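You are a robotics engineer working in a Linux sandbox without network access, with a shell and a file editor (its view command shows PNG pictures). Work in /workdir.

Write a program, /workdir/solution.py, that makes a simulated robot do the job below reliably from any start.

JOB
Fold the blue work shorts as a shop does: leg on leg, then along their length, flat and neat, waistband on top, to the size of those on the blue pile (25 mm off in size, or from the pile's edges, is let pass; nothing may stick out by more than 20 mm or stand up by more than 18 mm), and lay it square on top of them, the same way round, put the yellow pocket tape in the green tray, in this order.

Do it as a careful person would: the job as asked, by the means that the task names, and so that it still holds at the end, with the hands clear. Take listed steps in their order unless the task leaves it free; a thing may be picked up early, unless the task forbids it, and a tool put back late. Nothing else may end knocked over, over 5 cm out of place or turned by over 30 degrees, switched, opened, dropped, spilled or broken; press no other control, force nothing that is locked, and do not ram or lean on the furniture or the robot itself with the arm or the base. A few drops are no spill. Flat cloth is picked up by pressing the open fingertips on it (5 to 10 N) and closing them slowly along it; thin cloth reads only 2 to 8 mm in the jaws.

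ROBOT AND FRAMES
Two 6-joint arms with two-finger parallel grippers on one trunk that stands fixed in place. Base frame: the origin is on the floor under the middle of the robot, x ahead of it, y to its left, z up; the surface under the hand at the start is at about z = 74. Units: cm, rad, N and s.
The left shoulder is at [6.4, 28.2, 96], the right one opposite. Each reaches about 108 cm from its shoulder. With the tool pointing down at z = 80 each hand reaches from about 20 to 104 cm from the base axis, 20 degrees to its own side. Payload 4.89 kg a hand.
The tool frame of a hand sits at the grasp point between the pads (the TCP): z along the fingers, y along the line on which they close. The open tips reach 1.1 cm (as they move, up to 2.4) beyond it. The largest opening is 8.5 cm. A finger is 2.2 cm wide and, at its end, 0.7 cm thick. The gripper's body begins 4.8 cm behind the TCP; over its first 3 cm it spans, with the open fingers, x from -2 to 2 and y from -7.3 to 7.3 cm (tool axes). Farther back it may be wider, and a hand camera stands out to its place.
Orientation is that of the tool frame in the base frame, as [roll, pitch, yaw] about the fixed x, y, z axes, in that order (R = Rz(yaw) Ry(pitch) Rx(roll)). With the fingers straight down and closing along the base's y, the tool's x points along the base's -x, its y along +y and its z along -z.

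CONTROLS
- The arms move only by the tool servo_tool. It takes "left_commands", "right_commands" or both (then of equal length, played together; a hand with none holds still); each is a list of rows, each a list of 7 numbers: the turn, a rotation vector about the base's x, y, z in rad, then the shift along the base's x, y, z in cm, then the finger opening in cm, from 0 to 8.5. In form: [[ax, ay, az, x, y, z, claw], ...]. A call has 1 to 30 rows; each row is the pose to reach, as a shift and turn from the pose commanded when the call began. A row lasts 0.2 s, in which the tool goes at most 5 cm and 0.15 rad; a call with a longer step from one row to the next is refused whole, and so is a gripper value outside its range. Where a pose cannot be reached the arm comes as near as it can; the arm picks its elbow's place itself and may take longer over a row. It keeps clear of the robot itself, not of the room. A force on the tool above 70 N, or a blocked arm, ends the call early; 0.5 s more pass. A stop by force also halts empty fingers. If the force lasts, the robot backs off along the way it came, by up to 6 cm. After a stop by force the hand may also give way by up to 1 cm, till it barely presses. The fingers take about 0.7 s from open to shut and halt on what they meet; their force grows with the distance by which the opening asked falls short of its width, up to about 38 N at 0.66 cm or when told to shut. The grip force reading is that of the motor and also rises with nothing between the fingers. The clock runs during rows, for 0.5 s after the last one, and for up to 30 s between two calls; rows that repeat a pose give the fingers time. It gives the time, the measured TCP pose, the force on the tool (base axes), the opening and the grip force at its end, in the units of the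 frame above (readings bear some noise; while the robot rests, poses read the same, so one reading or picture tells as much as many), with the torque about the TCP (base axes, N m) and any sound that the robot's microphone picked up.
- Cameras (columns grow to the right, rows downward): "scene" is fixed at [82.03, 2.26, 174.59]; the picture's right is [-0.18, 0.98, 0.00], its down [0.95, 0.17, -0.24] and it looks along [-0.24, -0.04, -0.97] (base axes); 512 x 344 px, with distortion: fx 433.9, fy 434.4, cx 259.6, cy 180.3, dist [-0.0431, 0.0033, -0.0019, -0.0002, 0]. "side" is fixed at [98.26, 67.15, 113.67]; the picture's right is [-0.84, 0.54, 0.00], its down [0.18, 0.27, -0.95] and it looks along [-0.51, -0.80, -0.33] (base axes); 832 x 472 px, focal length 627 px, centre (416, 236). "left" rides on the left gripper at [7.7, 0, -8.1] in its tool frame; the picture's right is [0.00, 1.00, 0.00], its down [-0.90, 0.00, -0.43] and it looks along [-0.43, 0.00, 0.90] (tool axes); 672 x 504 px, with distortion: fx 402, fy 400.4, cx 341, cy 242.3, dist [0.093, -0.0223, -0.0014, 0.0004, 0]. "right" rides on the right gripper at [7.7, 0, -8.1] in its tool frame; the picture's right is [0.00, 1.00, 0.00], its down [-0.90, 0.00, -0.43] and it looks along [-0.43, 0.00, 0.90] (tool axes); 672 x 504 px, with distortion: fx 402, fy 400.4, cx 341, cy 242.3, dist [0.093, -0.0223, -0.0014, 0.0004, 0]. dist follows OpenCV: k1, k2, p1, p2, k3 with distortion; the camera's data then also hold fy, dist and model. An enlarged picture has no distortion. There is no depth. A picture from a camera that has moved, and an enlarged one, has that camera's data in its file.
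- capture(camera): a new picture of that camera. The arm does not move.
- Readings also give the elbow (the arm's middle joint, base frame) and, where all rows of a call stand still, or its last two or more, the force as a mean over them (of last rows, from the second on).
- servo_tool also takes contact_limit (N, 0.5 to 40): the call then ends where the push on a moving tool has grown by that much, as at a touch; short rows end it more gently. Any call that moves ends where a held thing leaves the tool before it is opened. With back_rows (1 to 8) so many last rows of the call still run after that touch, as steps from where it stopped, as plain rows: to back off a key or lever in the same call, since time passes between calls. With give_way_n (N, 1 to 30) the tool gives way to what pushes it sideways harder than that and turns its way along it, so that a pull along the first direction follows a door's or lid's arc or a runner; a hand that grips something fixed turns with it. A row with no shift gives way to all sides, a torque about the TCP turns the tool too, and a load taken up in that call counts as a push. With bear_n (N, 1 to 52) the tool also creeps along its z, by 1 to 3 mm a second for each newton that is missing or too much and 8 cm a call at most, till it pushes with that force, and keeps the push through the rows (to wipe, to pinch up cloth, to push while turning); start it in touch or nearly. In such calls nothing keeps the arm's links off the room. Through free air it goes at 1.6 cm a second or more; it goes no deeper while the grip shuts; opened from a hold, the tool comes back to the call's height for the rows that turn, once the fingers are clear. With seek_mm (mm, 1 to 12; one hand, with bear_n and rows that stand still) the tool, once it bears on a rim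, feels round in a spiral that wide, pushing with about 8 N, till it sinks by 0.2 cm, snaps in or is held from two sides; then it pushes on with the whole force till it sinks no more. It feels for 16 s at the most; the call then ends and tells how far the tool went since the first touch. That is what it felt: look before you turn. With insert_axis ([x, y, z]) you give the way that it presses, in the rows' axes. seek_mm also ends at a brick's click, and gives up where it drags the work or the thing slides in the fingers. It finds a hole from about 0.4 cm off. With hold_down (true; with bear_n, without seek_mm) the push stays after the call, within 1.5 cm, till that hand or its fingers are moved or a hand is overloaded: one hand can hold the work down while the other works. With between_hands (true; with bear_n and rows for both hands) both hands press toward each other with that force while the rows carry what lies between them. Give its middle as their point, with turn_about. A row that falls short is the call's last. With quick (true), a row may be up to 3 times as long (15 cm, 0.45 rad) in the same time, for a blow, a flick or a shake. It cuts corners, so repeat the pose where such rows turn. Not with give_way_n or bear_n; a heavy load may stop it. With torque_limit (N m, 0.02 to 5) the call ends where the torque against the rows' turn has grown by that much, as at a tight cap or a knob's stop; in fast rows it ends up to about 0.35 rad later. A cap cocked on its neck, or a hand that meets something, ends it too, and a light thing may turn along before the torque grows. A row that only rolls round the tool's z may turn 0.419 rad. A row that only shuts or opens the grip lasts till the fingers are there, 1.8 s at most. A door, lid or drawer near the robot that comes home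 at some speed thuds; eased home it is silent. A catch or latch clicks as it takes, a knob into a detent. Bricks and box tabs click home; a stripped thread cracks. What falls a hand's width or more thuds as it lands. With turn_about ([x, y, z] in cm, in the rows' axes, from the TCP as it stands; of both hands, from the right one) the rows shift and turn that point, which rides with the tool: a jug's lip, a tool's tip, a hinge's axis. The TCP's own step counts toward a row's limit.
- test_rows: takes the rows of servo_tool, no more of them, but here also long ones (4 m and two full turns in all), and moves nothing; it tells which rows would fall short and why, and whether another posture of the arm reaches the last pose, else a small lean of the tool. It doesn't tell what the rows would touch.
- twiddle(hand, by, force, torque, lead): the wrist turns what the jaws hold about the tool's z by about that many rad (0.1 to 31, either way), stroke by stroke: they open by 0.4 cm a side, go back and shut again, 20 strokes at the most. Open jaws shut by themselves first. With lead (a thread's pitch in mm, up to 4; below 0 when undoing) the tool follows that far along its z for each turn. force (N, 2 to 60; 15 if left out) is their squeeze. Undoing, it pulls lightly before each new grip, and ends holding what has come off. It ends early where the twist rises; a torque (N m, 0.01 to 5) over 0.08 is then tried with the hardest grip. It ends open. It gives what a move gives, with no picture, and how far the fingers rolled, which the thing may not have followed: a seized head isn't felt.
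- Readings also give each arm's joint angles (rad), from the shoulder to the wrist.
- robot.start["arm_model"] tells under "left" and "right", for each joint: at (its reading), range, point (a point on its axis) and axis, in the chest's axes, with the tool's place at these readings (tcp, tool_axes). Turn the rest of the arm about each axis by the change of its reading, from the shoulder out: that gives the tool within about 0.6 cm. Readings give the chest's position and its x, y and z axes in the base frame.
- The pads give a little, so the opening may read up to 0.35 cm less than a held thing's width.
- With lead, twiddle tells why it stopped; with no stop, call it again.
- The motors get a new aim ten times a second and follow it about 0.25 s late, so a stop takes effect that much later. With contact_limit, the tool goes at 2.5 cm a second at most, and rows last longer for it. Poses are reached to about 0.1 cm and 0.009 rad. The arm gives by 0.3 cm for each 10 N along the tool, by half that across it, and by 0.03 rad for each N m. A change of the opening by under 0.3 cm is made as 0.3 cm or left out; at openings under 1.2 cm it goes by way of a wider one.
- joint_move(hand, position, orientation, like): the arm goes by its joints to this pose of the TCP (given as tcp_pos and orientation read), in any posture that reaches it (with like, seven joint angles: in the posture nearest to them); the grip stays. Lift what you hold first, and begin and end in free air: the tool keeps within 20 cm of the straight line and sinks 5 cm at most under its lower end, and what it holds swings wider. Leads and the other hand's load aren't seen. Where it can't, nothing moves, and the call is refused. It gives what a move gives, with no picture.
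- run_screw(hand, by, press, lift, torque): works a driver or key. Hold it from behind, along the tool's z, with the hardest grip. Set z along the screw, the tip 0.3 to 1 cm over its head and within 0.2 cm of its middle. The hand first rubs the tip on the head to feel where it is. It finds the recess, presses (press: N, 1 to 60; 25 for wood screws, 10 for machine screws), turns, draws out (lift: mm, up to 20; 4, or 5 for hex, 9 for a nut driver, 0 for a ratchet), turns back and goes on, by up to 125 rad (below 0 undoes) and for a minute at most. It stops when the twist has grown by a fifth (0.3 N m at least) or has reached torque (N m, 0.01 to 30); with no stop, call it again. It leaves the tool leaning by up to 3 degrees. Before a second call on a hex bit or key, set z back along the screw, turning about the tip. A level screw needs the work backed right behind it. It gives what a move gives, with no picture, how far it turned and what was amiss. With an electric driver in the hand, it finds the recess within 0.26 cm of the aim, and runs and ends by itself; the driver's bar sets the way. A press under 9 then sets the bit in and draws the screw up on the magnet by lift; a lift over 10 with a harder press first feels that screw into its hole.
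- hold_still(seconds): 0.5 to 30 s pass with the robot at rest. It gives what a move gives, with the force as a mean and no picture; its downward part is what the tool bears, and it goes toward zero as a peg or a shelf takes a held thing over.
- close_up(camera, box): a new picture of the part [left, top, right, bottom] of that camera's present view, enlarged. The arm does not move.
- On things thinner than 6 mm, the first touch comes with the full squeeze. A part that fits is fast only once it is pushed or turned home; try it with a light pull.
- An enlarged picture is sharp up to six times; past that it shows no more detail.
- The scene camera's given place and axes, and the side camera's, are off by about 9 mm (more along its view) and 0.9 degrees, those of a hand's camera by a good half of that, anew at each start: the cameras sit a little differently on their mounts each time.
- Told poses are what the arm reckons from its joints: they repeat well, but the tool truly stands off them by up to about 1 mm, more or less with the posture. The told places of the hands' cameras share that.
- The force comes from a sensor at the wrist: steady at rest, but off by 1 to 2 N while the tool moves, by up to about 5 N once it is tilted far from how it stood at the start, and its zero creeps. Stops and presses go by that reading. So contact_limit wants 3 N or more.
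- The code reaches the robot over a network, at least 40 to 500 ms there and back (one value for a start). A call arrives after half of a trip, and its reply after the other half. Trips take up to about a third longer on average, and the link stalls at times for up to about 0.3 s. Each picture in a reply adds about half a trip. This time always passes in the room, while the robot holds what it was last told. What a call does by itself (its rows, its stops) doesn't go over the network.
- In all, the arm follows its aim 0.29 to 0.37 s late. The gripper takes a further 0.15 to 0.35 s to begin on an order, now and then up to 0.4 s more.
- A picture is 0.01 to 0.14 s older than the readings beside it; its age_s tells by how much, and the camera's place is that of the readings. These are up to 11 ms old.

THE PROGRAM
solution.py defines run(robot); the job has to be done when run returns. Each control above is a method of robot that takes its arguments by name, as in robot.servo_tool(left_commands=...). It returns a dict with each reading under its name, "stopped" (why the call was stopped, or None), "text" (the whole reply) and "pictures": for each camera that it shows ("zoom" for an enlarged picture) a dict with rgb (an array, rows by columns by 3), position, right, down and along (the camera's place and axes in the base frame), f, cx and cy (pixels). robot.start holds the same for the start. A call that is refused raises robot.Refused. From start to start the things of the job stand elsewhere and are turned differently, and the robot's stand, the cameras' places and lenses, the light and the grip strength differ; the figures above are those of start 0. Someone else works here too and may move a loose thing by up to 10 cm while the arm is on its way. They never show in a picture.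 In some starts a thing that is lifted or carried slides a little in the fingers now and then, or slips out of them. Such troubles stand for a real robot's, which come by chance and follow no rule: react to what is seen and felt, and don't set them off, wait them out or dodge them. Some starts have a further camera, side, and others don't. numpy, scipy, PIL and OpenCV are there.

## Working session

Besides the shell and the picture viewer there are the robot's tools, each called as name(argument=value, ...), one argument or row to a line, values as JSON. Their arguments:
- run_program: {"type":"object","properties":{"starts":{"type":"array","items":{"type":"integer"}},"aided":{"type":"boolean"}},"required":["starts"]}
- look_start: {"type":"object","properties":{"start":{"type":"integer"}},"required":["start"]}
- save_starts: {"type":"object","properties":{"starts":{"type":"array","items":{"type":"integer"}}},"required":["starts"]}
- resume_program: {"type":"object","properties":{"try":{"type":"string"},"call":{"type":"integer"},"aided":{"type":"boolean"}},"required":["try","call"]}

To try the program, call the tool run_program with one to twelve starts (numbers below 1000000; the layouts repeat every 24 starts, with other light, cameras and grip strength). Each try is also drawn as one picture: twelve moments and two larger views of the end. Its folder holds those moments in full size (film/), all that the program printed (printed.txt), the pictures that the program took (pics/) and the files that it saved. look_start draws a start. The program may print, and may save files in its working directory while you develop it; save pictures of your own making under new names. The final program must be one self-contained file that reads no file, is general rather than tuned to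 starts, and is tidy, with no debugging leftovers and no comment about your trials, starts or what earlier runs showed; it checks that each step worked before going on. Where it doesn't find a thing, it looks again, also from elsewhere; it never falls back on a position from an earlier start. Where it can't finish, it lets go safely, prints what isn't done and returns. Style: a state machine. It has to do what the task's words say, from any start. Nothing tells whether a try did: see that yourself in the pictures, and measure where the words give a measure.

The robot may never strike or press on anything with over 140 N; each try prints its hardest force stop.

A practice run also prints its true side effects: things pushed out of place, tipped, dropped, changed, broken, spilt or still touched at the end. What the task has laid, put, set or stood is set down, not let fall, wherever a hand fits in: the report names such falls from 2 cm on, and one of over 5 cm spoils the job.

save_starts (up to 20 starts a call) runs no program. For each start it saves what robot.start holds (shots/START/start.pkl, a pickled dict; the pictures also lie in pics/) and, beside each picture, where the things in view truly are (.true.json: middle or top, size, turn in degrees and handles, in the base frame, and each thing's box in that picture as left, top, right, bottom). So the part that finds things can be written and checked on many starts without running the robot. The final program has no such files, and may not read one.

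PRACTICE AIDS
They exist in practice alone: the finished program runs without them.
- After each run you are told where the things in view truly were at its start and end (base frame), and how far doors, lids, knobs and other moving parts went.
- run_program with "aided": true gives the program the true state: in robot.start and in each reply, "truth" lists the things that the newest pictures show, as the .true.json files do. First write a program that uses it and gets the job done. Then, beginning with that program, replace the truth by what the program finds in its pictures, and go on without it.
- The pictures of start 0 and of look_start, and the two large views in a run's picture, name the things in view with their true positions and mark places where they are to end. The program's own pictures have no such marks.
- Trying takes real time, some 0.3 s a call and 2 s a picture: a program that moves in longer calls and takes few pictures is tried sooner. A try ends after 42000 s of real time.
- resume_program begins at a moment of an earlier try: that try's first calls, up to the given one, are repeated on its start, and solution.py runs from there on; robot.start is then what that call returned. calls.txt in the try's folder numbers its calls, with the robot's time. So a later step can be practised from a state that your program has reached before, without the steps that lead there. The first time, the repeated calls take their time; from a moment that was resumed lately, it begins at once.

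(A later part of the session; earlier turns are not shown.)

```bash
cd /workdir && sed -n 355,370p dev/core.py; cat dev/skills_e5.py
```

```text
    def area(cls, mask):
        return float(mask.sum()) * cls.CELL ** 2

    @classmethod
    def blobs(cls, mask, least):
        """Connected parts of at least that area, the largest first, with their holes filled."""
        found, _ = cv2.findContours(mask.astype(np.uint8), cv2.RETR_EXTERNAL, cv2.CHAIN_APPROX_SIMPLE)
        found = sorted((c for c in found if cv2.contourArea(c) * cls.CELL ** 2 >= least), key=cv2.contourArea, reverse=True)
        return [cv2.fillPoly(np.zeros(cls.SHAPE, np.uint8), [c], 1).astype(bool) for c in found]

    @classmethod
    def outline(cls, mask):
        found, _ = cv2.findContours(mask.astype(np.uint8), cv2.RETR_EXTERNAL, cv2.CHAIN_APPROX_NONE)
        return cls.ORIGIN + cls.CELL * max(found, key=cv2.contourArea)[:, 0]




# ---------------------------------------------------------------- skills

Pinch = namedtuple("Pinch", "cost yaw pose")


class Worker:
    """What the robot knows of the table, and the handling steps that the job is made of."""

    REACH = 99.0
    CLEAR_Z = TABLE_Z + 14.0
    PINCH_OPENING = 4.5
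    TAPE_Z = TABLE_Z + 2.5
    NEAREST = 34.0

    def __init__(self, robot):
        self.body = Body(robot)
        self.arm = self.body.arm
        self.table = self.pile = self.tray = self.tape = self.shorts = None
        self.twist = {}

    # -- moving about

    def above(self, hand, pose, height):
        """The pose raised, and drawn in as far as the reach asks."""
        pos = pose.pos + height * UP
        inward = at(unit((self.arm[hand].base - pos)[:2]), 0.0)
        for _ in range(12):
            if not self.arm[hand].reaches(pos, pose.rot):
                pos = pos + inward
        return pose._replace(pos=pos)

    def travel(self, goals, move=None):
        move = move or self.body.move()
        low = {h: self.above(h, move.end(h), self.CLEAR_Z - move.end(h).pos[2]) for h in goals
               if move.end(h).pos[2] < self.CLEAR_Z - 2.0}
        return (move.to(low, step=6.0) if low else move).to(goals, step=10.0)

    def aside(self, hand):
        return Pose(np.array([44.0, 46.0 * self.arm[hand].side, 116.0]), DOWN, WIDE)

    def run_move(self, move, **options):
        stopped = move.play(**options)
        if stopped:
            raise Trouble(stopped)

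    # -- looking

    def look(self, goals, move=None):
        self.run_move(self.travel(goals, move).wait(1))
        return [self.body.capture(hand) for hand in goals]

    def look_over(self, centre, move=None, distance=62.0):
        return self.look({h: self.body.viewpoint(h, centre + (0.0, 15.0 * self.arm[h].side), distance, 0.0) for h in HANDS}, move)

    def views(self, pics, height):
        return [TopView(pic, TABLE_Z + height, self.table.mask) for pic in pics]

    def find_shorts(self, pics):
        pile = Grid.morph(Grid.fill(self.pile.place(PILE_OUTLINE)), cv2.MORPH_DILATE, 2.0)
        cloth = cloth_in(self.views(pics, 0.7)) & (self.table.clearance(Grid.XY) > -0.5) & ~pile
        parts = Grid.blobs(Grid.morph(Grid.morph(cloth, cv2.MORPH_CLOSE, 0.5), cv2.MORPH_OPEN, 0.5), 100.0)
        if not parts:
            raise Trouble("the shorts are not in view")
        self.shorts = parts[0]
        return self.shorts

    def things(self, tape=True):
        """Where the pile, the tray and the tape lie."""
        tray = Frame(*self.tray).place([(-7.0, -4.3), (7.0, -4.3), (7.0, 4.3), (-7.0, 4.3)])
        mask = Grid.fill(self.pile.place(PILE_OUTLINE)) | Grid.fill(tray)
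        return mask | (np.linalg.norm(Grid.XY - self.tape, axis=2) < 3.5) if tape else mask

    def survey_table(self):
        pics = []
        for x, z, tilt in ((46.0, 128.0, -12.0), (58.0, 134.0, 18.0)):
            pics += self.look({h: Pose(np.array([x, 27.0 * self.arm[h].side, z]), tool(0.0, tilt), WIDE) for h in HANDS})
        self.table = self.table or Table([TopView(pic) for pic in pics])
        self.pile = find_pile(self.views(pics, 2.6), self.table)
        self.tray = next(filter(None, (find_tray(pic, self.table) for pic in pics[::-1])), None)
        self.tape = next((t for t in (find_tape(pic, self.table) for pic in pics) if t is not None), None)
        return pics

    # -- the tape

    def tape_pose(self, hand, xy, yaw, z):
        pos = at(xy, z)
        azimuth = self.arm[hand].azimuth(pos)
        yaw = azimuth + wrap(yaw - azimuth, 180.0)
        return next((Pose(pos, rot) for rot in (tool(yaw, tilt) for tilt in range(0, 31, 5)) if self.arm[hand].reaches(pos, rot)), None)

    def take_tape(self, hand, yaw):
        pic, = self.look({hand: self.body.viewpoint(hand, self.tape, 32.0)})
        found = find_tape(pic, self.table)
        if found is None:
            raise Trouble("the tape is not where it was")
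        self.tape = found
        pose = self.tape_pose(hand, self.tape, yaw, self.TAPE_Z)
        self.run_move(self.travel({hand: self.above(hand, pose, 9.0)}).to({hand: self.above(hand, pose, 3.0)}, step=3.0))
        self.run_move(self.body.move().to({hand: pose}, step=1.0), contact_limit=10.0)
        self.run_move(self.body.move().to({hand: Pose(grip=3.8)}))
        if not 4.2 < self.body.opening(hand) < 6.6:
            raise Trouble("the tape is not in the fingers")

    def parking_place(self):
        """Free table within both hands' reach, as far to the pile's side as can be."""
        places = Grid.XY[::2, ::2].reshape(-1, 2)
        fit = (self.table.clearance(places) > 5.0) & (Grid.outside(self.things(tape=False))(places) > 7.0)
        fit &= Grid.outside(self.shorts)(places) > 8.0
        for hand in HANDS:
            fit &= np.linalg.norm(places - self.arm[hand].base[:2], axis=1) < 89.0
        fit &= (places - self.tray[0]) @ self.table.across > 0.0
        if not fit.any():
            raise Trouble("there is no place to put the tape aside")
        return places[fit][np.argmin(places[fit] @ (self.table.across + 0.5 * self.table.inward))]

    def carry_tape(self, hand, target, yaw):
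        """Carries the tape low along the near edge, rising only over what is in the way."""
        start = self.body.pos(hand)[:2]
        bend = start + ((target - start) @ self.table.inward) * self.table.inward
        bend = bend + 0.25 * (target - bend)
        bend = bend if self.table.clearance(bend) > 4.0 else (start + target) / 2
        route = np.vstack([np.linspace(p, q, int(dist(p, q) / 4.0) + 2)[1:] for p, q in ((start, bend), (bend, target))])
        near = Grid.outside(self.things(tape=False) | self.shorts)(route)
        move = self.body.move().shift([hand], 1.4 * UP)
        for xy, room in zip(route, near):
            move.to({hand: self.tape_pose(hand, xy, yaw, self.TAPE_Z + np.clip(8.5 - room, 1.4, 11.0))}, step=6.0)
        return move

    # -- cloth

    def pinch_options(self, hand, xy, yaw, slack=0, height=0.0, opening=PINCH_OPENING, spread=(0,)):
        """Open fingertips pressed on the cloth at xy, closing across the heading yaw or nearly so."""
        arm, options = self.arm[hand], []
        azimuth, reach = arm.azimuth(xy), FINGERTIP - 0.017 * opening ** 2
        for change, first in product(range(-slack, slack + 1, 15), spread):
            turned = azimuth + wrap(yaw + change - azimuth, 180.0)
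            for tilt in range(first, 51, 5):
                sin, cos = np.sin(np.radians(tilt)), np.cos(np.radians(tilt))
                pose = Pose(at(xy - (reach - 1.0) * sin * direction(turned), TABLE_Z + height + 0.3 + reach * cos + 0.9 * abs(sin)),
                            tool(turned, tilt), opening)
                if arm.reaches(pose.pos, pose.rot):
                    options.append(Pinch(abs(tilt) + 0.4 * abs(change), turned, pose))
                    break
        return sorted(options, key=lambda option: option.cost)

    def pinch_at(self, *where, **manner):
        return next(iter(self.pinch_options(*where, **manner)), None)

    def pinch_pair(self, places, yaw, **manner):
        """The most upright pinches at two places that leave room between the arms."""
        options = [self.pinch_options(h, places[h], yaw, spread=(-20, -10, 0, 10, 20), **manner) for h in HANDS]
        rated = [(left.cost + right.cost + 8.0 * max(-self.body.gap({"left": left.pose, "right": right.pose}), 0.0),
                  {"left": left, "right": right}) for left, right in product(*options)]
        if not rated:
            raise Trouble("the cloth is out of reach")
        return min(rated, key=lambda r: r[0])[1]

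    def pinch(self, pinches, move=None, lift=7.0, ease=0.0):
        """Pinches the cloth up; tells whether every hand got some."""
        poses = {h: p.pose for h, p in pinches.items()}
        move = self.travel({h: self.above(h, p, 11.0) for h, p in poses.items()}, move)
        move.to({h: self.above(h, p, 2.5) for h, p in poses.items()}, step=4.3).to(poses, rows=2).to(poses)
        move.shift(poses, 0.2 * UP, grip=0.0, rows=4).shift(poses, 0.2 * UP, rows=4)
        middle = np.mean([p.pos for p in poses.values()], axis=0)
        move.to({h: self.above(h, Pose(p.pos + ease * unit(middle - p.pos), p.rot, 0.0), lift) for h, p in poses.items()}, step=2.5)
        self.run_move(move)
        self.note_twist(pinches)
        return all(self.holds(hand) for hand in poses)

    def note_twist(self, pinches):
        line = heading(self.tips()["left"] - self.tips()["right"])
        self.twist.update({h: p.yaw - line for h, p in pinches.items()})

    def tips(self):
        return {h: Pose(self.body.pos(h), self.body.rot(h)).tip for h in HANDS}

    def span(self):
        return dist(*self.tips().values())

    def holds(self, hand):
        return self.body.aim[hand].grip == 0.0 and self.body.opening(hand) > 0.09

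    def check_holds(self):
        if not all(self.holds(hand) for hand in HANDS):
            raise Trouble("the cloth slipped out")

    def let_go(self, move, hands, opening=5.5):
        """Opens, rising by as much as a slanted hand's lower finger sinks."""
        move.to({h: Pose(move.end(h).pos + (0.1 + opening / 2 * abs(move.end(h).rot[2, 1])) * UP, None, opening) for h in hands}, rows=2)
        return move.shift(hands, 0.15 * UP, rows=3)

    def held_at(self, hand, tip, yaw, tilt=0.0, towards=None, lean=np.eye(3)):
        """The pose of a hand that holds cloth, turned with it as far as the wrist allows."""
        azimuth = self.arm[hand].azimuth(tip)
        yaw = azimuth + np.clip(wrap(yaw - azimuth), -145.0, 145.0)
        return self.arm[hand].leaning(tip, lean @ tool(yaw, tilt, azimuth if towards is None else towards))

    def pair(self, tips, tilt=0.0, towards=None):
        """Both hands holding cloth with their fingertips there, or None where one cannot reach."""
        line, found = tips["left"] - tips["right"], None
        if abs(unit(line)[2]) > 0.02:
            tilt, towards = np.degrees(np.arcsin(unit(line)[2])), heading(line)
        for apart in range(0, 31, 6):
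            poses = {h: self.held_at(h, tips[h], heading(line) + self.twist[h], tilt, towards,
                                     turn(np.cross(UP, line), self.arm[h].side * apart)) for h in HANDS}
            if not all(poses.values()):
                break
            found = poses
            if self.body.gap(poses) > -1.5:
                break
        return found

    def lift(self, move, height, step=4.5):
        """Raises both hands' fingertips straight up."""
        return move.to({h: self.arm[h].leaning(move.end(h).tip + height * UP, move.end(h).rot) or self.above(h, move.end(h), height)
                        for h in HANDS}, step=step)

    def abreast(self, frame, ahead, span, height):
        return {h: at(frame.place((ahead, -self.arm[h].side * span / 2)), TABLE_Z + height) for h in HANDS}

    def carry(self, move, goals, step=5.0):
        """Takes both hands to the goals with an easy start and stop, keeping the cloth between them taut."""
        starts = {h: move.end(h) for h in HANDS}
        spins = {h: Rotation.from_matrix(goals[h].rot @ starts[h].rot.T).as_rotvec() for h in HANDS}
        middles = [(p["left"].tip + p["right"].tip) / 2 for p in (starts, goals)]
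        lines = [p["left"].tip - p["right"].tip for p in (starts, goals)]
        rows = max(max(dist(starts[h].tip, goals[h].tip) / step, np.linalg.norm(spins[h]) / (0.035 * step)) for h in HANDS)
        for s in np.linspace(0.0, 1.0, int(1.5 * rows) + 3)[1:-1]:
            s = s * s * (3 - 2 * s)
            half = unit(mix(*lines, s)) * mix(*np.linalg.norm(lines, axis=1), s) / 2
            poses = {h: self.arm[h].leaning(mix(*middles, s) + self.arm[h].side * half,
                                            Rotation.from_rotvec(s * spins[h]).as_matrix() @ starts[h].rot) for h in HANDS}
            if all(poses.values()):
                move.to(poses, step=12.0)
        return move.to(goals, step=12.0)

    def drape_path(self, ends, drag, depth, run, tilt=0.0, towards=None, hover=2.0):
        """Poses that lay hanging cloth down by drawing it along the heading drag, till the fingertips are at ends."""
        way = at(direction(drag), 0.0)
        lead = {h: ends[h] @ way - min(end @ way for end in ends.values()) for h in HANDS}
        most, path = max(lead.values()), []
        for left in np.linspace(1.0, 0.0, int(np.hypot(depth + most, run + most) / 4.6) + 2):
            rise = {h: max(left * (depth + most) - most + lead[h], 0.0) for h in HANDS}
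            path.append(self.pair({h: ends[h] + (rise[h] + hover) * UP - (rise[h] + left * (run - depth)) * way for h in HANDS}, tilt, towards))
        return path + [self.pair(ends, tilt, towards)]

    def longest_drape(self, ends, drag, depth, run, **manner):
        """The path with the longest run that the arms can make."""
        for run in np.arange(run, 0.0, -2.0):
            path = self.drape_path(ends, drag, depth, run, **manner)
            if all(path) and all(pose.tip[0] > self.NEAREST for pose in path[0].values()) and min(map(self.body.gap, path[::3])) > -3.5:
                return path, run
        raise Trouble("the arms cannot lay the cloth there")

    def follow(self, move, path):
        for poses in path:
            move.to(poses, step=7.0)
        return move

    def best_frame(self, yaws, lies, sweeps, reaches, liking):
        """The frame in which the cloth stays on the table, passes clear of things and is within reach."""
        origins = Grid.XY[::8, ::8].reshape(-1, 2)
        origins = origins[(self.table.clearance(origins) > 2.0) & (origins[:, 0] < 106.0)]
        things, pile = Grid.morph(self.things(), cv2.MORPH_DILATE, 2.5), Grid.fill(self.pile.place(PILE_OUTLINE))
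        off = (self.table.clearance(Grid.XY) < 1.0) + 2.0 * things
        things = things * np.where(Grid.morph(pile, cv2.MORPH_DILATE, 2.6), 0.1, 1.0)
        best = (np.inf,)
        for yaw in yaws:
            frame = Frame((0.0, 0.0), yaw)
            cost = liking(origins, yaw) + 400.0 * Grid.read(things, origins[:, None] + frame.place(sweeps)).mean(1)
            for points, weight in lies:
                cost += weight * Grid.read(off, origins[:, None] + frame.place(points)).mean(1)
            for hand, point, limit in reaches:
                over = np.linalg.norm(origins + frame.place(point) - self.arm[hand].base[:2], axis=1) - limit
                cost += 0.25 * np.maximum(over + 10.0, 0.0) + 3.0 * np.maximum(over, 0.0)
            best = min(best, (cost.min(), yaw, *origins[np.argmin(cost)]))
        return Frame(best[2:], best[1]), best[0]

    def plan_lay(self, span, width, depth):
        """The frame, at the middle of the held edge, in which cloth of that size is best laid out."""
        mids = Grid.XY[::8, ::8].reshape(-1, 2)
        mids = mids[(self.table.clearance(mids) > 3.0) & (mids[:, 0] < self.REACH)]
        harm = (self.table.clearance(Grid.XY) < 1.0) + 3.0 * Grid.morph(self.things(), cv2.MORPH_DILATE, 3.0)
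        shape = np.array([(u * depth, v * (span + u * (width - span))) for u in np.linspace(0, 1, 7) for v in np.linspace(-0.55, 0.55, 11)])
        best = (np.inf,)
        for yaw in self.table.yaw + np.arange(-45.0, 76.0, 15.0):
            frame = Frame((0.0, 0.0), yaw)
            cost = 150.0 * Grid.read(harm, mids[:, None] + frame.place(shape)).mean(1) + 0.05 * abs(yaw)
            cost += 0.3 * np.maximum(44.0 - mids[:, 0], 0.0) + 0.05 * np.abs(mids[:, 1])
            for hand in HANDS:
                end = mids - self.arm[hand].side * span / 2 * frame.b
                cost += 3.0 * np.maximum(3.5 - self.table.clearance(end), 0.0)
                cost += 0.6 * np.maximum(np.linalg.norm(end + (depth + 3.0) * frame.a - self.arm[hand].base[:2], axis=1) - self.REACH, 0.0)
                cost += 3.0 * np.maximum(np.linalg.norm(end - self.arm[hand].base[:2], axis=1) - self.REACH + 6.0, 0.0)
            best = min(best, (cost.min(), yaw, *mids[np.argmin(cost)]))
        return Frame(best[2:], best[1])

    def farthest(self, frame, span, height, most):
        return next((ahead for ahead in np.arange(most, -20.0, -1.0) if self.pair(self.abreast(frame, ahead + 2.0, span, height))), 0.0)

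    def tighten(self, most):
        """Draws the hands apart till the cloth is taut; returns the span."""
        tips = self.tips()
        half = unit(tips["left"] - tips["right"]) * (most - self.span()) / 2
        self.body.move().to({h: Pose(self.body.pos(h) + self.arm[h].side * half) for h in HANDS}, step=1.0).play(contact_limit=4.0)
        self.check_holds()
        return self.span()

    def lay(self, frame, span, height):
        """Swings the hanging cloth out and draws it back onto the table."""
        far = self.farthest(frame, span, height, height + 5.0)
        move = self.body.move().to(self.pair(self.abreast(frame, far, span, height), 25.0), step=7.5)
        move.to(self.pair(self.abreast(frame, 3.0, span, 3.1)), step=5.5)
        return move.to(self.pair(self.abreast(frame, 0.0, span, 0.7)), rows=2)
```

```bash
cd /workdir && cat dev/e5.py dev/dbg.py dev/w4.py dev/w1.py dev/six.sh
```

```text
# heap x -> W grip, theta, press, final tilt, KM opening
VARIANTS = {76.5: ('bis', 32, 'pos', 45, 4.5), 74.2: ('cross', 32, 'bear', 0, 4.5), 81.3: ('bis', 42, 'bear', 45, 4.5),
            78.3: ('cross', 20, 'pos', 25, 3.5), 79.1: ('bis', 32, 'bear', 55, 6.0), 60.2: ('cross', 42, 'pos', 45, 4.5)}
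class E(Worker):
    def tag(s, t): s.spy.tag = t; log('==', t)
    def snap(s, *cams):
        for c in cams:
            try: s.body.capture(c)
            except s.spy.Refused: pass
    def own(s): return np.array(s.spy.shorts()['own_corners'], float)
    def see(s, pics): s.V = s.views(pics, 0.7); return s.find_shorts(pics)
    def two(s, pair, inset, slack, yaws=None):
        options = []
        for cs in (pair, pair[::-1]):
            got = {h: s.pinch_at(h, c[0] + inset * c[1], heading(c[1]), slack) for h, c in zip(HANDS, cs)}
            if all(got.values()):
                gap = s.body.gap({h: g.pose for h, g in got.items()})
                if gap > -3: options.append((sum(g.cost for g in got.values()) + 10 * max(2 - gap, 0) + 0.3 * abs(wrap(heading(cs[0][0] - cs[1][0]) - 90)), got))
        return min(options, key=lambda o: o[0]) if options else None
    def firm_pinch(s, pinches, how, lift):
        b = s.body; poses = {h: p.pose for h, p in pinches.items()}; log('gap', b.gap(poses), {h: (p.cost, round(p.yaw)) for h, p in pinches.items()})
        m = s.travel({h: s.above(h, p, 11.0) for h, p in poses.items()})
        m.to({h: s.above(h, p, 2.5) for h, p in poses.items()}, step=4.3).to({h: s.above(h, p, 0.3 if how == 'bear' else 0.0) for h, p in poses.items()}, rows=2)
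        s.run_move(m)
        if how == 'bear':
            m = b.move().to({h: Pose() for h in poses}, rows=3).to({h: Pose(grip=0.0) for h in poses}, rows=6).to({h: Pose() for h in poses}, rows=2); log(m.play(bear_n=7.0)); log(b.state['text'][:700])
        else: s.run_move(b.move().shift(poses, 0.2 * UP, grip=0.0, rows=5).shift(poses, 0.2 * UP, rows=4))
        s.snap('left', 'right'); s.note_twist(pinches)
        return s.lift(b.move(), lift, 2.5)
    def go(s):
        b = s.body; k = s.spy.shorts()['centre'][0]
        wgrip, theta, press, ftilt, kmopen = VARIANTS.get(round(k, 1), getattr(s.spy.r, 'variant', None) or VARIANTS[76.5]); theta, ftilt, kmopen = float(theta), float(ftilt), float(kmopen)
        log(wgrip, theta, press, ftilt, kmopen); print(wgrip, theta, press, ftilt, kmopen)
        s.tag('survey'); s.find_shorts(s.survey_table()); log('pile', s.pile.origin, s.pile.yaw, 'tray', s.tray, 'tape', s.tape)
        s.tag('tape'); spot = s.parking_place(); yaw = s.table.yaw; log('spot', spot)
        s.take_tape('left', yaw)
        m = s.carry_tape('left', spot, yaw).to({'left': s.tape_pose('left', spot, yaw, s.TAPE_Z + 0.05)}, rows=2).wait(1)
        m.shift(['left'], 0.1 * UP, grip=7.0).wait(3); s.tape = spot
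        s.tag('heap'); mask = s.find_shorts(s.look({'left': b.viewpoint('left', Grid.XY[s.shorts].mean(0) - (2, 0), 52.0), 'right': s.aside('right')}, m)[:1])
        tip, inw, _ = min(corners(mask, 5.0), key=lambda c: c[2] + 3 * c[0] @ s.table.inward)
        p = s.pinch_at('left', tip + 3.0 * inw, heading(inw), 45)
        s.tag('pinch1'); ok = s.pinch({'left': p}); log(tip, inw, 'ok', ok)
        F = s.plan_lay(56.0, 48.0, 38.0); log('lay2', F.origin, F.yaw)
        m = b.move().to({'left': s.held_at('left', at(p.pose.pos, 107.6), p.yaw)}, step=6.0)
        m.to({'left': s.held_at('left', at(F.place((16.0, 22.0)), TABLE_Z + 61.8), p.yaw)}, step=6.0).wait(2)
        s.tag('tail'); end = F.place((16.0, -25.0))
        m.to({'left': s.held_at('left', at(end, TABLE_Z + 24.6), F.yaw)}, step=5.0)
        pic, = s.look({'right': b.viewpoint('right', F.place((16.0, 10.0)), 48.0)}, m)
        mask = s.find_shorts([pic]); line = Grid.outline(mask); line = line[(line - end) @ F.b > 8.0]
        tip = line[np.argmax(np.linalg.norm(line - end, axis=1))]; inw = inward_at(mask, tip)
        for depth in (3.0, 5.0):
            p = s.pinch_at('right', tip + depth * inw, heading(inw), 45)
            s.tag('pinch2'); ok = s.pinch({'right': p}); log(tip, inw, 'ok', ok); log(b.state['text'][:900])
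            if ok: break
        s.twist = {'left': -90.0, 'right': p.yaw - F.yaw - 90.0}
        for attempt in range(4):
            s.tag('stretch2'); H = 39.8 if not attempt else 46.0
            s.run_move(b.move().to(s.pair(s.abreast(F, s.farthest(F, 68.0, H, H + 5.0) - 22.0, min(s.span(), 56.0), H), 25.0), step=6.0))
            span = s.tighten(70.0); log('span', span)
            s.tag('lay2'); m = s.let_go(s.lay(F, span - 1.5, H), HANDS); held = [m.end(h).tip[:2] for h in HANDS]
            mask = s.see(s.look_over(F.place((14.0, 0.0)), m)); r = find_waist(s.V, mask); log('waist', r[0], r[2:])
            if r[0] > 1.2: break
            own = s.own(); cs = corners(mask, 3.0); ws = [min(cs, key=lambda c: dist(c[0], w[:2])) for w in own[2:]]; log('ws', ws)
            if max(dist(c[0], w[:2]) for c, w in zip(ws, own[2:])) < 3.5 and dist(ws[0][0], ws[1][0]) > 19:
                ws.sort(key=lambda c: -c[0][1]); r = (1, (*ws, Frame((ws[0][0] + ws[1][0]) / 2, heading(ws[0][0] - ws[1][0]) - 90.0))); log('W by truth'); break
            if attempt == 3: return
            options = []
            for i, c in enumerate(cs):
                for d in cs[:i]:
                    if all(min(dist(e[0], q) for q in held) < 7 for e in (c, d)) or dist(c[0], d[0]) < 25: continue
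                    o = s.two([c, d], 3.0, 30)
                    if o: options.append((dist(c[0], d[0]) - 0.08 * (c[2] + d[2]) - 0.05 * o[0], o[1], c, d))
            o = max(options, key=lambda o: o[0]); s.tag('pinchX'); log(o[0], o[2:], 'ok', s.pinch(o[1], ease=1.0))
        left, right, W = r[1]; log('W', left, right)
        if wgrip == 'bis': got = {h: s.pinch_at(h, c[0] + 3.0 * c[1], heading(c[1]), 30) for h, c in zip(HANDS, (left, right))}
        else: got = {h: s.pinch_at(h, c[0] - 3.2 * W.a + 2.2 * s.arm[h].side * W.b, W.yaw + 90.0, 30) for h, c in zip(HANDS, (left, right))}
        s.tag('pinchW'); log('ok', s.pinch(got, ease=1.3), s.twist)
        F, cost = s.best_frame(np.arange(-10.0, 31.0, 5.0), [(patch((-33, 1), (-22, 22)), 200.0), (patch((-45, -33), (-22, 22)), 6.0)], patch((-70, 1), (-25, 25), 14),
                               [('left', (0, -16), 101), ('right', (0, 16), 103), ('right', (-26, 0), 92)], lambda o, yaw: 0.1 * abs(yaw - 10) + 0.15 * np.maximum(80 - o[:, 0], 0))
        log('lay3', F.origin, F.yaw, cost)
        s.tag('stretchW'); path, run = s.longest_drape(s.abreast(F, 0.0, min(s.span(), 28.0), 0.7), F.yaw, 46.0, 64.0); log('run', run)
        m = s.lift(b.move(), 9.0); s.run_move(s.carry(m, path[0], 6.0)); span = s.tighten(40.0); log('span', span); s.snap('side')
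        s.tag('lay3'); path, run = s.longest_drape(s.abreast(F, 0.0, span - 0.8, 0.7), F.yaw, 46.0, run)
        m = s.let_go(s.follow(b.move(), path), HANDS); mask = s.see(s.look_over(F.place((-22.0, 0.0)), m, 56.0)); s.snap('side')
        guess = Frame(F.place((2.5, 0.0)), F.yaw); seats = [find_seat(v, mask, guess) for v in s.V]; log('seats', [q and (q[0].origin, q[0].yaw, q[1:]) for q in seats]); seats = [q for q in seats if q]
        r = find_waist(s.V, mask); log('waist', r[0], r[2:], r[1] and r[1][2].origin)
        S = Frame(np.mean([q[0].origin for q in seats], 0), np.mean([q[0].yaw for q in seats])) if seats else guess
        rise = np.mean([q[1] for q in seats]) if seats else RISE; rise = rise if 25 < rise < 30 else RISE
        cb = S.local(r[1][2].origin)[1] if r[0] > 1.1 else S.local(guess.origin)[1] / 2; log('rise', rise, 'cb', cb)
        s.tag('pinchCK'); got = s.pinch_pair({'left': S.place((-2.6, cb)), 'right': S.place((2.4 - rise, 0.0))}, S.yaw)
        m = s.firm_pinch(got, press, 8.0); span = s.span() + 0.3; log('span', span, s.twist)
        K = np.array([-2.6 - span, 2.0]); down = direction(90.0 + theta); shape = along_outline(HALF_SHORTS, 3.0)
        D, cost = s.best_frame(np.arange(-5.0, 51.0, 5.0), [(patch((-32, -22), (0, 29), 6), 300.0), (shape, 60.0)], np.vstack([shape + k * down for k in (0, 8, 16)]),
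                               [('right', K, 99), ('left', (0, 0), 100), ('right', (-27, 25), 94)], lambda o, yaw: 0.15 * max(theta - 12 - yaw, 0) + 0.02 * abs(yaw))
        log('lay4', D.origin, D.yaw, cost); ends = {'right': at(D.place(K), TABLE_Z + 1.0), 'left': at(D.place((-2.6, 2.0)), TABLE_Z + 1.0)}
        path, run = s.longest_drape(ends, D.yaw + 90.0 - theta, 34.0, 38.0 if ftilt == 55 else 50.0); log('run', run, 'gaps', [round(b.gap(p)) for p in path])
        s.tag('hangCK'); s.run_move(s.carry(s.lift(m, 14.0), path[0], 5.0).wait(1)); s.snap('side', 'scene')
        s.tag('lay4'); m = s.let_go(s.follow(b.move(), path[1:]), HANDS, 4.0); mask = s.see(s.look_over(D.place((-23.0, 14.0)), m, 52.0)); s.snap('side')
        for _ in range(2):
            aa = np.arange(-26.0, -3.9, 2.0); bb = [10.0 - edge_along(mask, D.place((a, 10.0)), -D.b, 16.0) for a in aa]; slope, off = np.polyfit(aa, bb, 1); log('side', np.array(bb))
            D = Frame(D.place((0.0, off)), D.yaw - np.degrees(np.arctan(slope)))
        ee = [edge_along(mask, D.place((-10.0, v)), D.a, 18.0) - 10.0 for v in (2, 3, 4, 5, 8, 12, 16)]; D = Frame(D.place((np.clip(np.median(ee[:3]), -2, 2), 0.0)), D.yaw)
        width = 10.0 + edge_along(mask, D.place((-27.6, 10.0)), D.b, 25.0); log('doubled', D.origin, D.yaw, 'waist edge', np.array(ee), 'width', width)
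        s.tag('pinchKM'); b0, b1 = 2.8, width - 2.8
        got = s.pinch_pair({'left': D.place((-27.6, b0)), 'right': D.place((-27.6, b1))}, D.yaw + 90.0, height=0.3, opening=kmopen)
        m = s.firm_pinch(got, press, 8.0); span = s.span(); P = s.pile; log('span', span, s.twist)
        ends = {'left': at(P.place((2.0, b0)), PILE_TOP + 1.3), 'right': at(P.place((2.0, b0 + span)), PILE_TOP + 1.3)}
        path = []; way = at(P.a, 0.0); most = {h: next(r for r in np.arange(29.0, 0.0, -1.0) if s.held_at(h, ends[h] + r * way + 26.0 * UP, P.yaw + 90.0 + s.twist[h])) for h in HANDS}
        for u in np.linspace(1.0, 0.0, 11):
            tips = {h: ends[h] + min(29.0 * u, most[h] - 4.0 * (1.0 - u)) * way + (25.5 * u + 1.0) * UP for h in HANDS}
            line = tips['left'] - tips['right']; tips['right'] = tips['right'] - at(P.b, 0.0) * (span - np.sqrt(max(span ** 2 - (line @ way) ** 2, 1.0)))
            path.append(s.pair(tips, ftilt * (1.0 - u), P.yaw))
        path.append(s.pair(ends, ftilt, P.yaw)); log('most', most, 'gaps', [round(b.gap(p)) for p in path])
        s.tag('hangKM'); s.lift(m, 22.0, 4.0); s.run_move(s.carry(m, path[0], 4.0).wait(2)); s.snap('side', 'scene')
        s.tag('onpile'); s.run_move(s.follow(b.move(), path[1:])); s.snap('side', 'left', 'right')
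        def release(hands):
            m = b.move().to({h: Pose(b.pos(h) + 0.05 * UP, None, 2.6 if ftilt > 30 else 4.0) for h in hands}, rows=2).wait(3)
            return m.to({h: Pose(m.end(h).pos - 5.0 * m.end(h).rot[:, 2]) for h in hands}, step=2.5)
        s.tag('release'); hands = HANDS
        if most['left'] < 24:
            s.look({'right': b.viewpoint('right', P.place((15.0, 15.0)), 40.0)}, release(['right'])); s.snap('side'); hands = ['left']
            C = P.local(s.spy.shorts()['neck'][:2]); log('C', C)
            p = s.pinch_at('right', P.place(C + (-2.6, 4.0)), P.yaw, 15, height=3.4)
            if p and C[0] < 25.5:
                s.tag('pull'); log('gap', b.gap({'left': b.aim['left'], 'right': p.pose}), 'ok', s.pinch({'right': p}, lift=1.5))
                goal = s.arm['right'].leaning(at(P.place((24.6, 4.0)), PILE_TOP + 1.3), b.rot('right'))
                b.move().to({'right': goal._replace(pos=goal.pos + 0.7 * UP)}, step=1.0).play(contact_limit=4.0); m = b.move(); s.let_go(m, ['right'], 4.0)
                s.run_move(s.travel({'right': b.viewpoint('right', P.place((15.0, 15.0)), 40.0)}, m))
        m = release(hands)
        s.look({'right': b.viewpoint('right', P.place((13.0, 15.0)), 44.0), 'left': gaze(at(P.place((-6.0, -34.0)), TABLE_Z + 22.0), at(P.place((12.0, 10.0)), PILE_TOP))}, m); s.snap('side', 'scene')
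        print('end', s.spy.shorts(), 'pile', P.origin, P.yaw); log(s.spy.truth)
        s.tag('pat'); m = s.travel({'left': s.aside('left')})
        for v in (4.0, 23.0):
            pose = s.held_at('right', at(P.place((1.5, v)), PILE_TOP + 1.3), P.yaw + 90.0)._replace(grip=0.0)
            s.run_move(s.travel({'right': s.above('right', pose, 6.0)}, m).to({'right': pose}, step=2.0).wait(2)); m = b.move()
        s.look({'right': b.viewpoint('right', P.place((13.0, 15.0)), 44.0)}); s.snap('side'); print('patted', s.spy.shorts())
def gaze(eye, target):
    sight = unit(target - eye); y = unit(np.cross(UP, sight)); z = turn(y, 15.5) @ sight
    rot = np.column_stack([np.cross(y, z), y, z]); return Pose(eye - rot @ Body.CAMERA, rot, WIDE)
def run(robot):
    spy = Spy(robot); e = E(spy); e.spy = spy
    try: e.go()
    except Exception: log(traceback.format_exc()); print(traceback.format_exc()[-600:]); e.snap('scene', 'side', 'left', 'right')

import time, pickle, traceback
np.set_printoptions(precision=1, suppress=True, linewidth=220)
T0 = time.time()
LOG = open('log.txt', 'w')
def log(*a): print(*a, file=LOG, flush=True)
def r1(v): return np.round(np.array(v, float), 1).tolist()
class Spy:
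    """dev only: logs every call"""
    def __init__(s, robot):
        s.r = robot; s.start = robot.start; s.Refused = robot.Refused; s.n = 0; s.last = robot.start; s.truth = robot.start.get('truth'); s.tag = ''; s.known = None
    def shorts(s):
        for t in s.truth or []:
            if 'own_corners' in t: s.known = t
        return s.known
    def __getattr__(s, name):
        def call(**kw):
            r = getattr(s.r, name)(**kw); s.n += 1
            s.truth = r.get('truth', s.truth)
            if name == 'capture':
                p = dict(r['pictures'][kw['camera']]); l = s.last
                p['state'] = {k: v for k, v in l.items() if k.startswith(('left_', 'right_'))}; p['truth'] = s.truth; p['camera'] = kw['camera']; p['tag'] = s.tag
                p['rgb'] = cv2.imencode('.png', p['rgb'])[1]
                pickle.dump(p, open('cap%03d.pkl' % s.n, 'wb'))
                log('  #%d capture %s %s' % (s.n, kw['camera'], s.tag))
            elif 'left_tcp_pos' in r:
                s.last = r
                n = len(kw.get('left_commands', kw.get('right_commands', [])))
                log('  #%d rows %d wall %.0f t %.1f' % (s.n, n, time.time() - T0, r['time']), (r['stopped'] or '')[:70],
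                    *['%s %s F%s o%.2f' % (h[0].upper(), np.array(r[h + '_tcp_pos']), np.array(r[h + '_wrist_force']), r[h + '_opening']) for h in HANDS if h + '_commands' in kw])
                for line in r['text'].split('\n'):
                    if any(w in line for w in ('out of reach', 'short by', 'sound', 'heard', 'slip', 'left the')): log('     !', line[:220])
                t = s.shorts()
                if t: log('       own', t['own_corners'], 'neck', t['neck'], 'top', t['top_z'], 'open', t['lies_open'])
            return r
        return call
from off import *
import time
L=pickle.load(open('lays.pkl','rb'))
def table(T):
    t=Table.__new__(Table); t.yaw,t.middle,t.half=T; t.inward=direction(t.yaw); t.across=left_of(t.inward); t.mask=t.clearance(Grid.XY)>0; return t
def shorts(g,t,pile):
    V=[TopView(p,74.7,t.mask) for p in g]
    pm=Grid.morph(Grid.fill(Frame(*pile).place(PILE_OUTLINE)),cv2.MORPH_DILATE,2.0) if pile else np.zeros(Grid.SHAPE,bool)
    c=cloth_in(V)&(t.clearance(Grid.XY)>-0.5)&~pm
    parts=Grid.blobs(Grid.morph(Grid.morph(c,cv2.MORPH_CLOSE,0.5),cv2.MORPH_OPEN,0.5),100.0)
    return parts and Shorts(V,parts[0])
if __name__=='__main__':
  ims=[]
  for name,g,T,pile in L:
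    if name.split()[2] not in ('lay2','lay3','lay3x','lay4','double','heap','stretchW'): continue
    t=table(T); S=shorts(g,t,pile)
    if not S: print(name,'none'); continue
    t0=time.time(); w=S.waist(); dt=time.time()-t0
    tr=[q for q in g[-1]['truth'] if 'own_corners' in q][0]; W=np.array(tr['own_corners'])[2:,:2]
    print(name,'area %.0f'%S.area,'%.2fs'%dt,w and (w.whole,[round(min(dist(p+3.9*o,c) for c in W),1) for p,o in w.grips]))
    if name.split()[2] in('heap','double','lay4') and not w: continue
    c=S.middle; px=6; im=zoom(g,c,(30,36),z=74.7,px=px,gain=2.5,ticks=False); f=lambda q:(int((c[1]+36-q[1])*px),int((c[0]+30-q[0])*px))
    for p,o in (w.grips if w else []): cv2.arrowedLine(im,f(p),f(p+4*o),(255,0,255) if w.whole else (0,0,255),2)
    cv2.putText(im,name,(10,350),0,.7,(0,0,255),2); ims.append(im)
  cv2.imwrite('m1.png',mont(ims,6,330))
from off import *
import pickle
# collect lay states (pictures + table + pile) once
out=[]
for r,n in (('009',3),('009',15),('009',12),('009',13),('009',17),('009',21),('007',3),('007',13),('007',15),('007',16),('007',19)):
    G=groups(f'{r}_start{n}'); P=[p for g in G for p in g if p['camera'] in HANDS]
    T=Table([TopView(p) for p in P[:4]]); pile=find_pile([TopView(p,76.6,T.mask) for p in P[:4]],T)
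    S={h:[] for h in HANDS}
    for p in P:
        tr={t['name']+str('top' in t):t for t in p['truth']}
        if 'yellow pocket tapeFalse' in tr:
            f=find_tape(p,T)
            if f is not None and dist(f,tr['yellow pocket tapeFalse']['centre'][:2])<3: S[p['camera']].append((p,at(f,76.6),np.array(tr['yellow pocket tapeFalse']['centre'][:2])))
    X={}
    for h in HANDS:
        def res(x):
            o=[]
            for p,q,L in S[h]:
                C=np.array([p['right'],p['down'],p['along']]).T; e=np.array(p['position']); ray=C@Rotation.from_rotvec(np.radians(x[3:])).as_matrix()@C.T@(q-e); e=e+C@x[:3]
                o+=list(((e+ray*(q[2]-e[2])/ray[2])[:2]-L)/0.15)
            return np.r_[o,x/0.5]
        X[h]=least_squares(res,np.zeros(6),loss='soft_l1').x
    for g in G:
        g=[p for p in g if p['camera'] in HANDS]
        if not g or g[0]['tag'] in ('survey','tape') or g[0]['tag'].startswith(('pinch','onpile')): continue
        for p in g:
            x=X[p['camera']]; C=np.array([p['right'],p['down'],p['along']]).T; p['position']=p['position']+C@x[:3]
            p['right'],p['down'],p['along']=(C@Rotation.from_rotvec(np.radians(x[3:])).as_matrix()).T
        out.append((f'{r} {n} {g[0]["tag"]}',g,(T.yaw,T.middle,T.half),pile and (pile.origin,pile.yaw)))
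        print(out[-1][0],len(g),end='; ')
pickle.dump(out,open('lays.pkl','wb'))
cd /workdir/dev; cat core.py skills.py dbg.py e5.py > ../solution.py
for a in "3 bis,32,pos,45,4.5" "15 cross,32,bear,0,4.5" "13 bis,42,bear,45,4.5" "12 cross,20,pos,25,3.5" "17 bis,32,bear,55,6" "21 cross,42,pos,45,4.5"; do python3 mock.py $a 2>&1 | grep -v "^end\|^patted" | cut -c1-400; grep "^gap\|^lay\|^run\|^most\|^C \|^doub" /tmp/mock/${a%% *}/log.txt | sed 's/np.float64//g' | cut -c1-170; done
```

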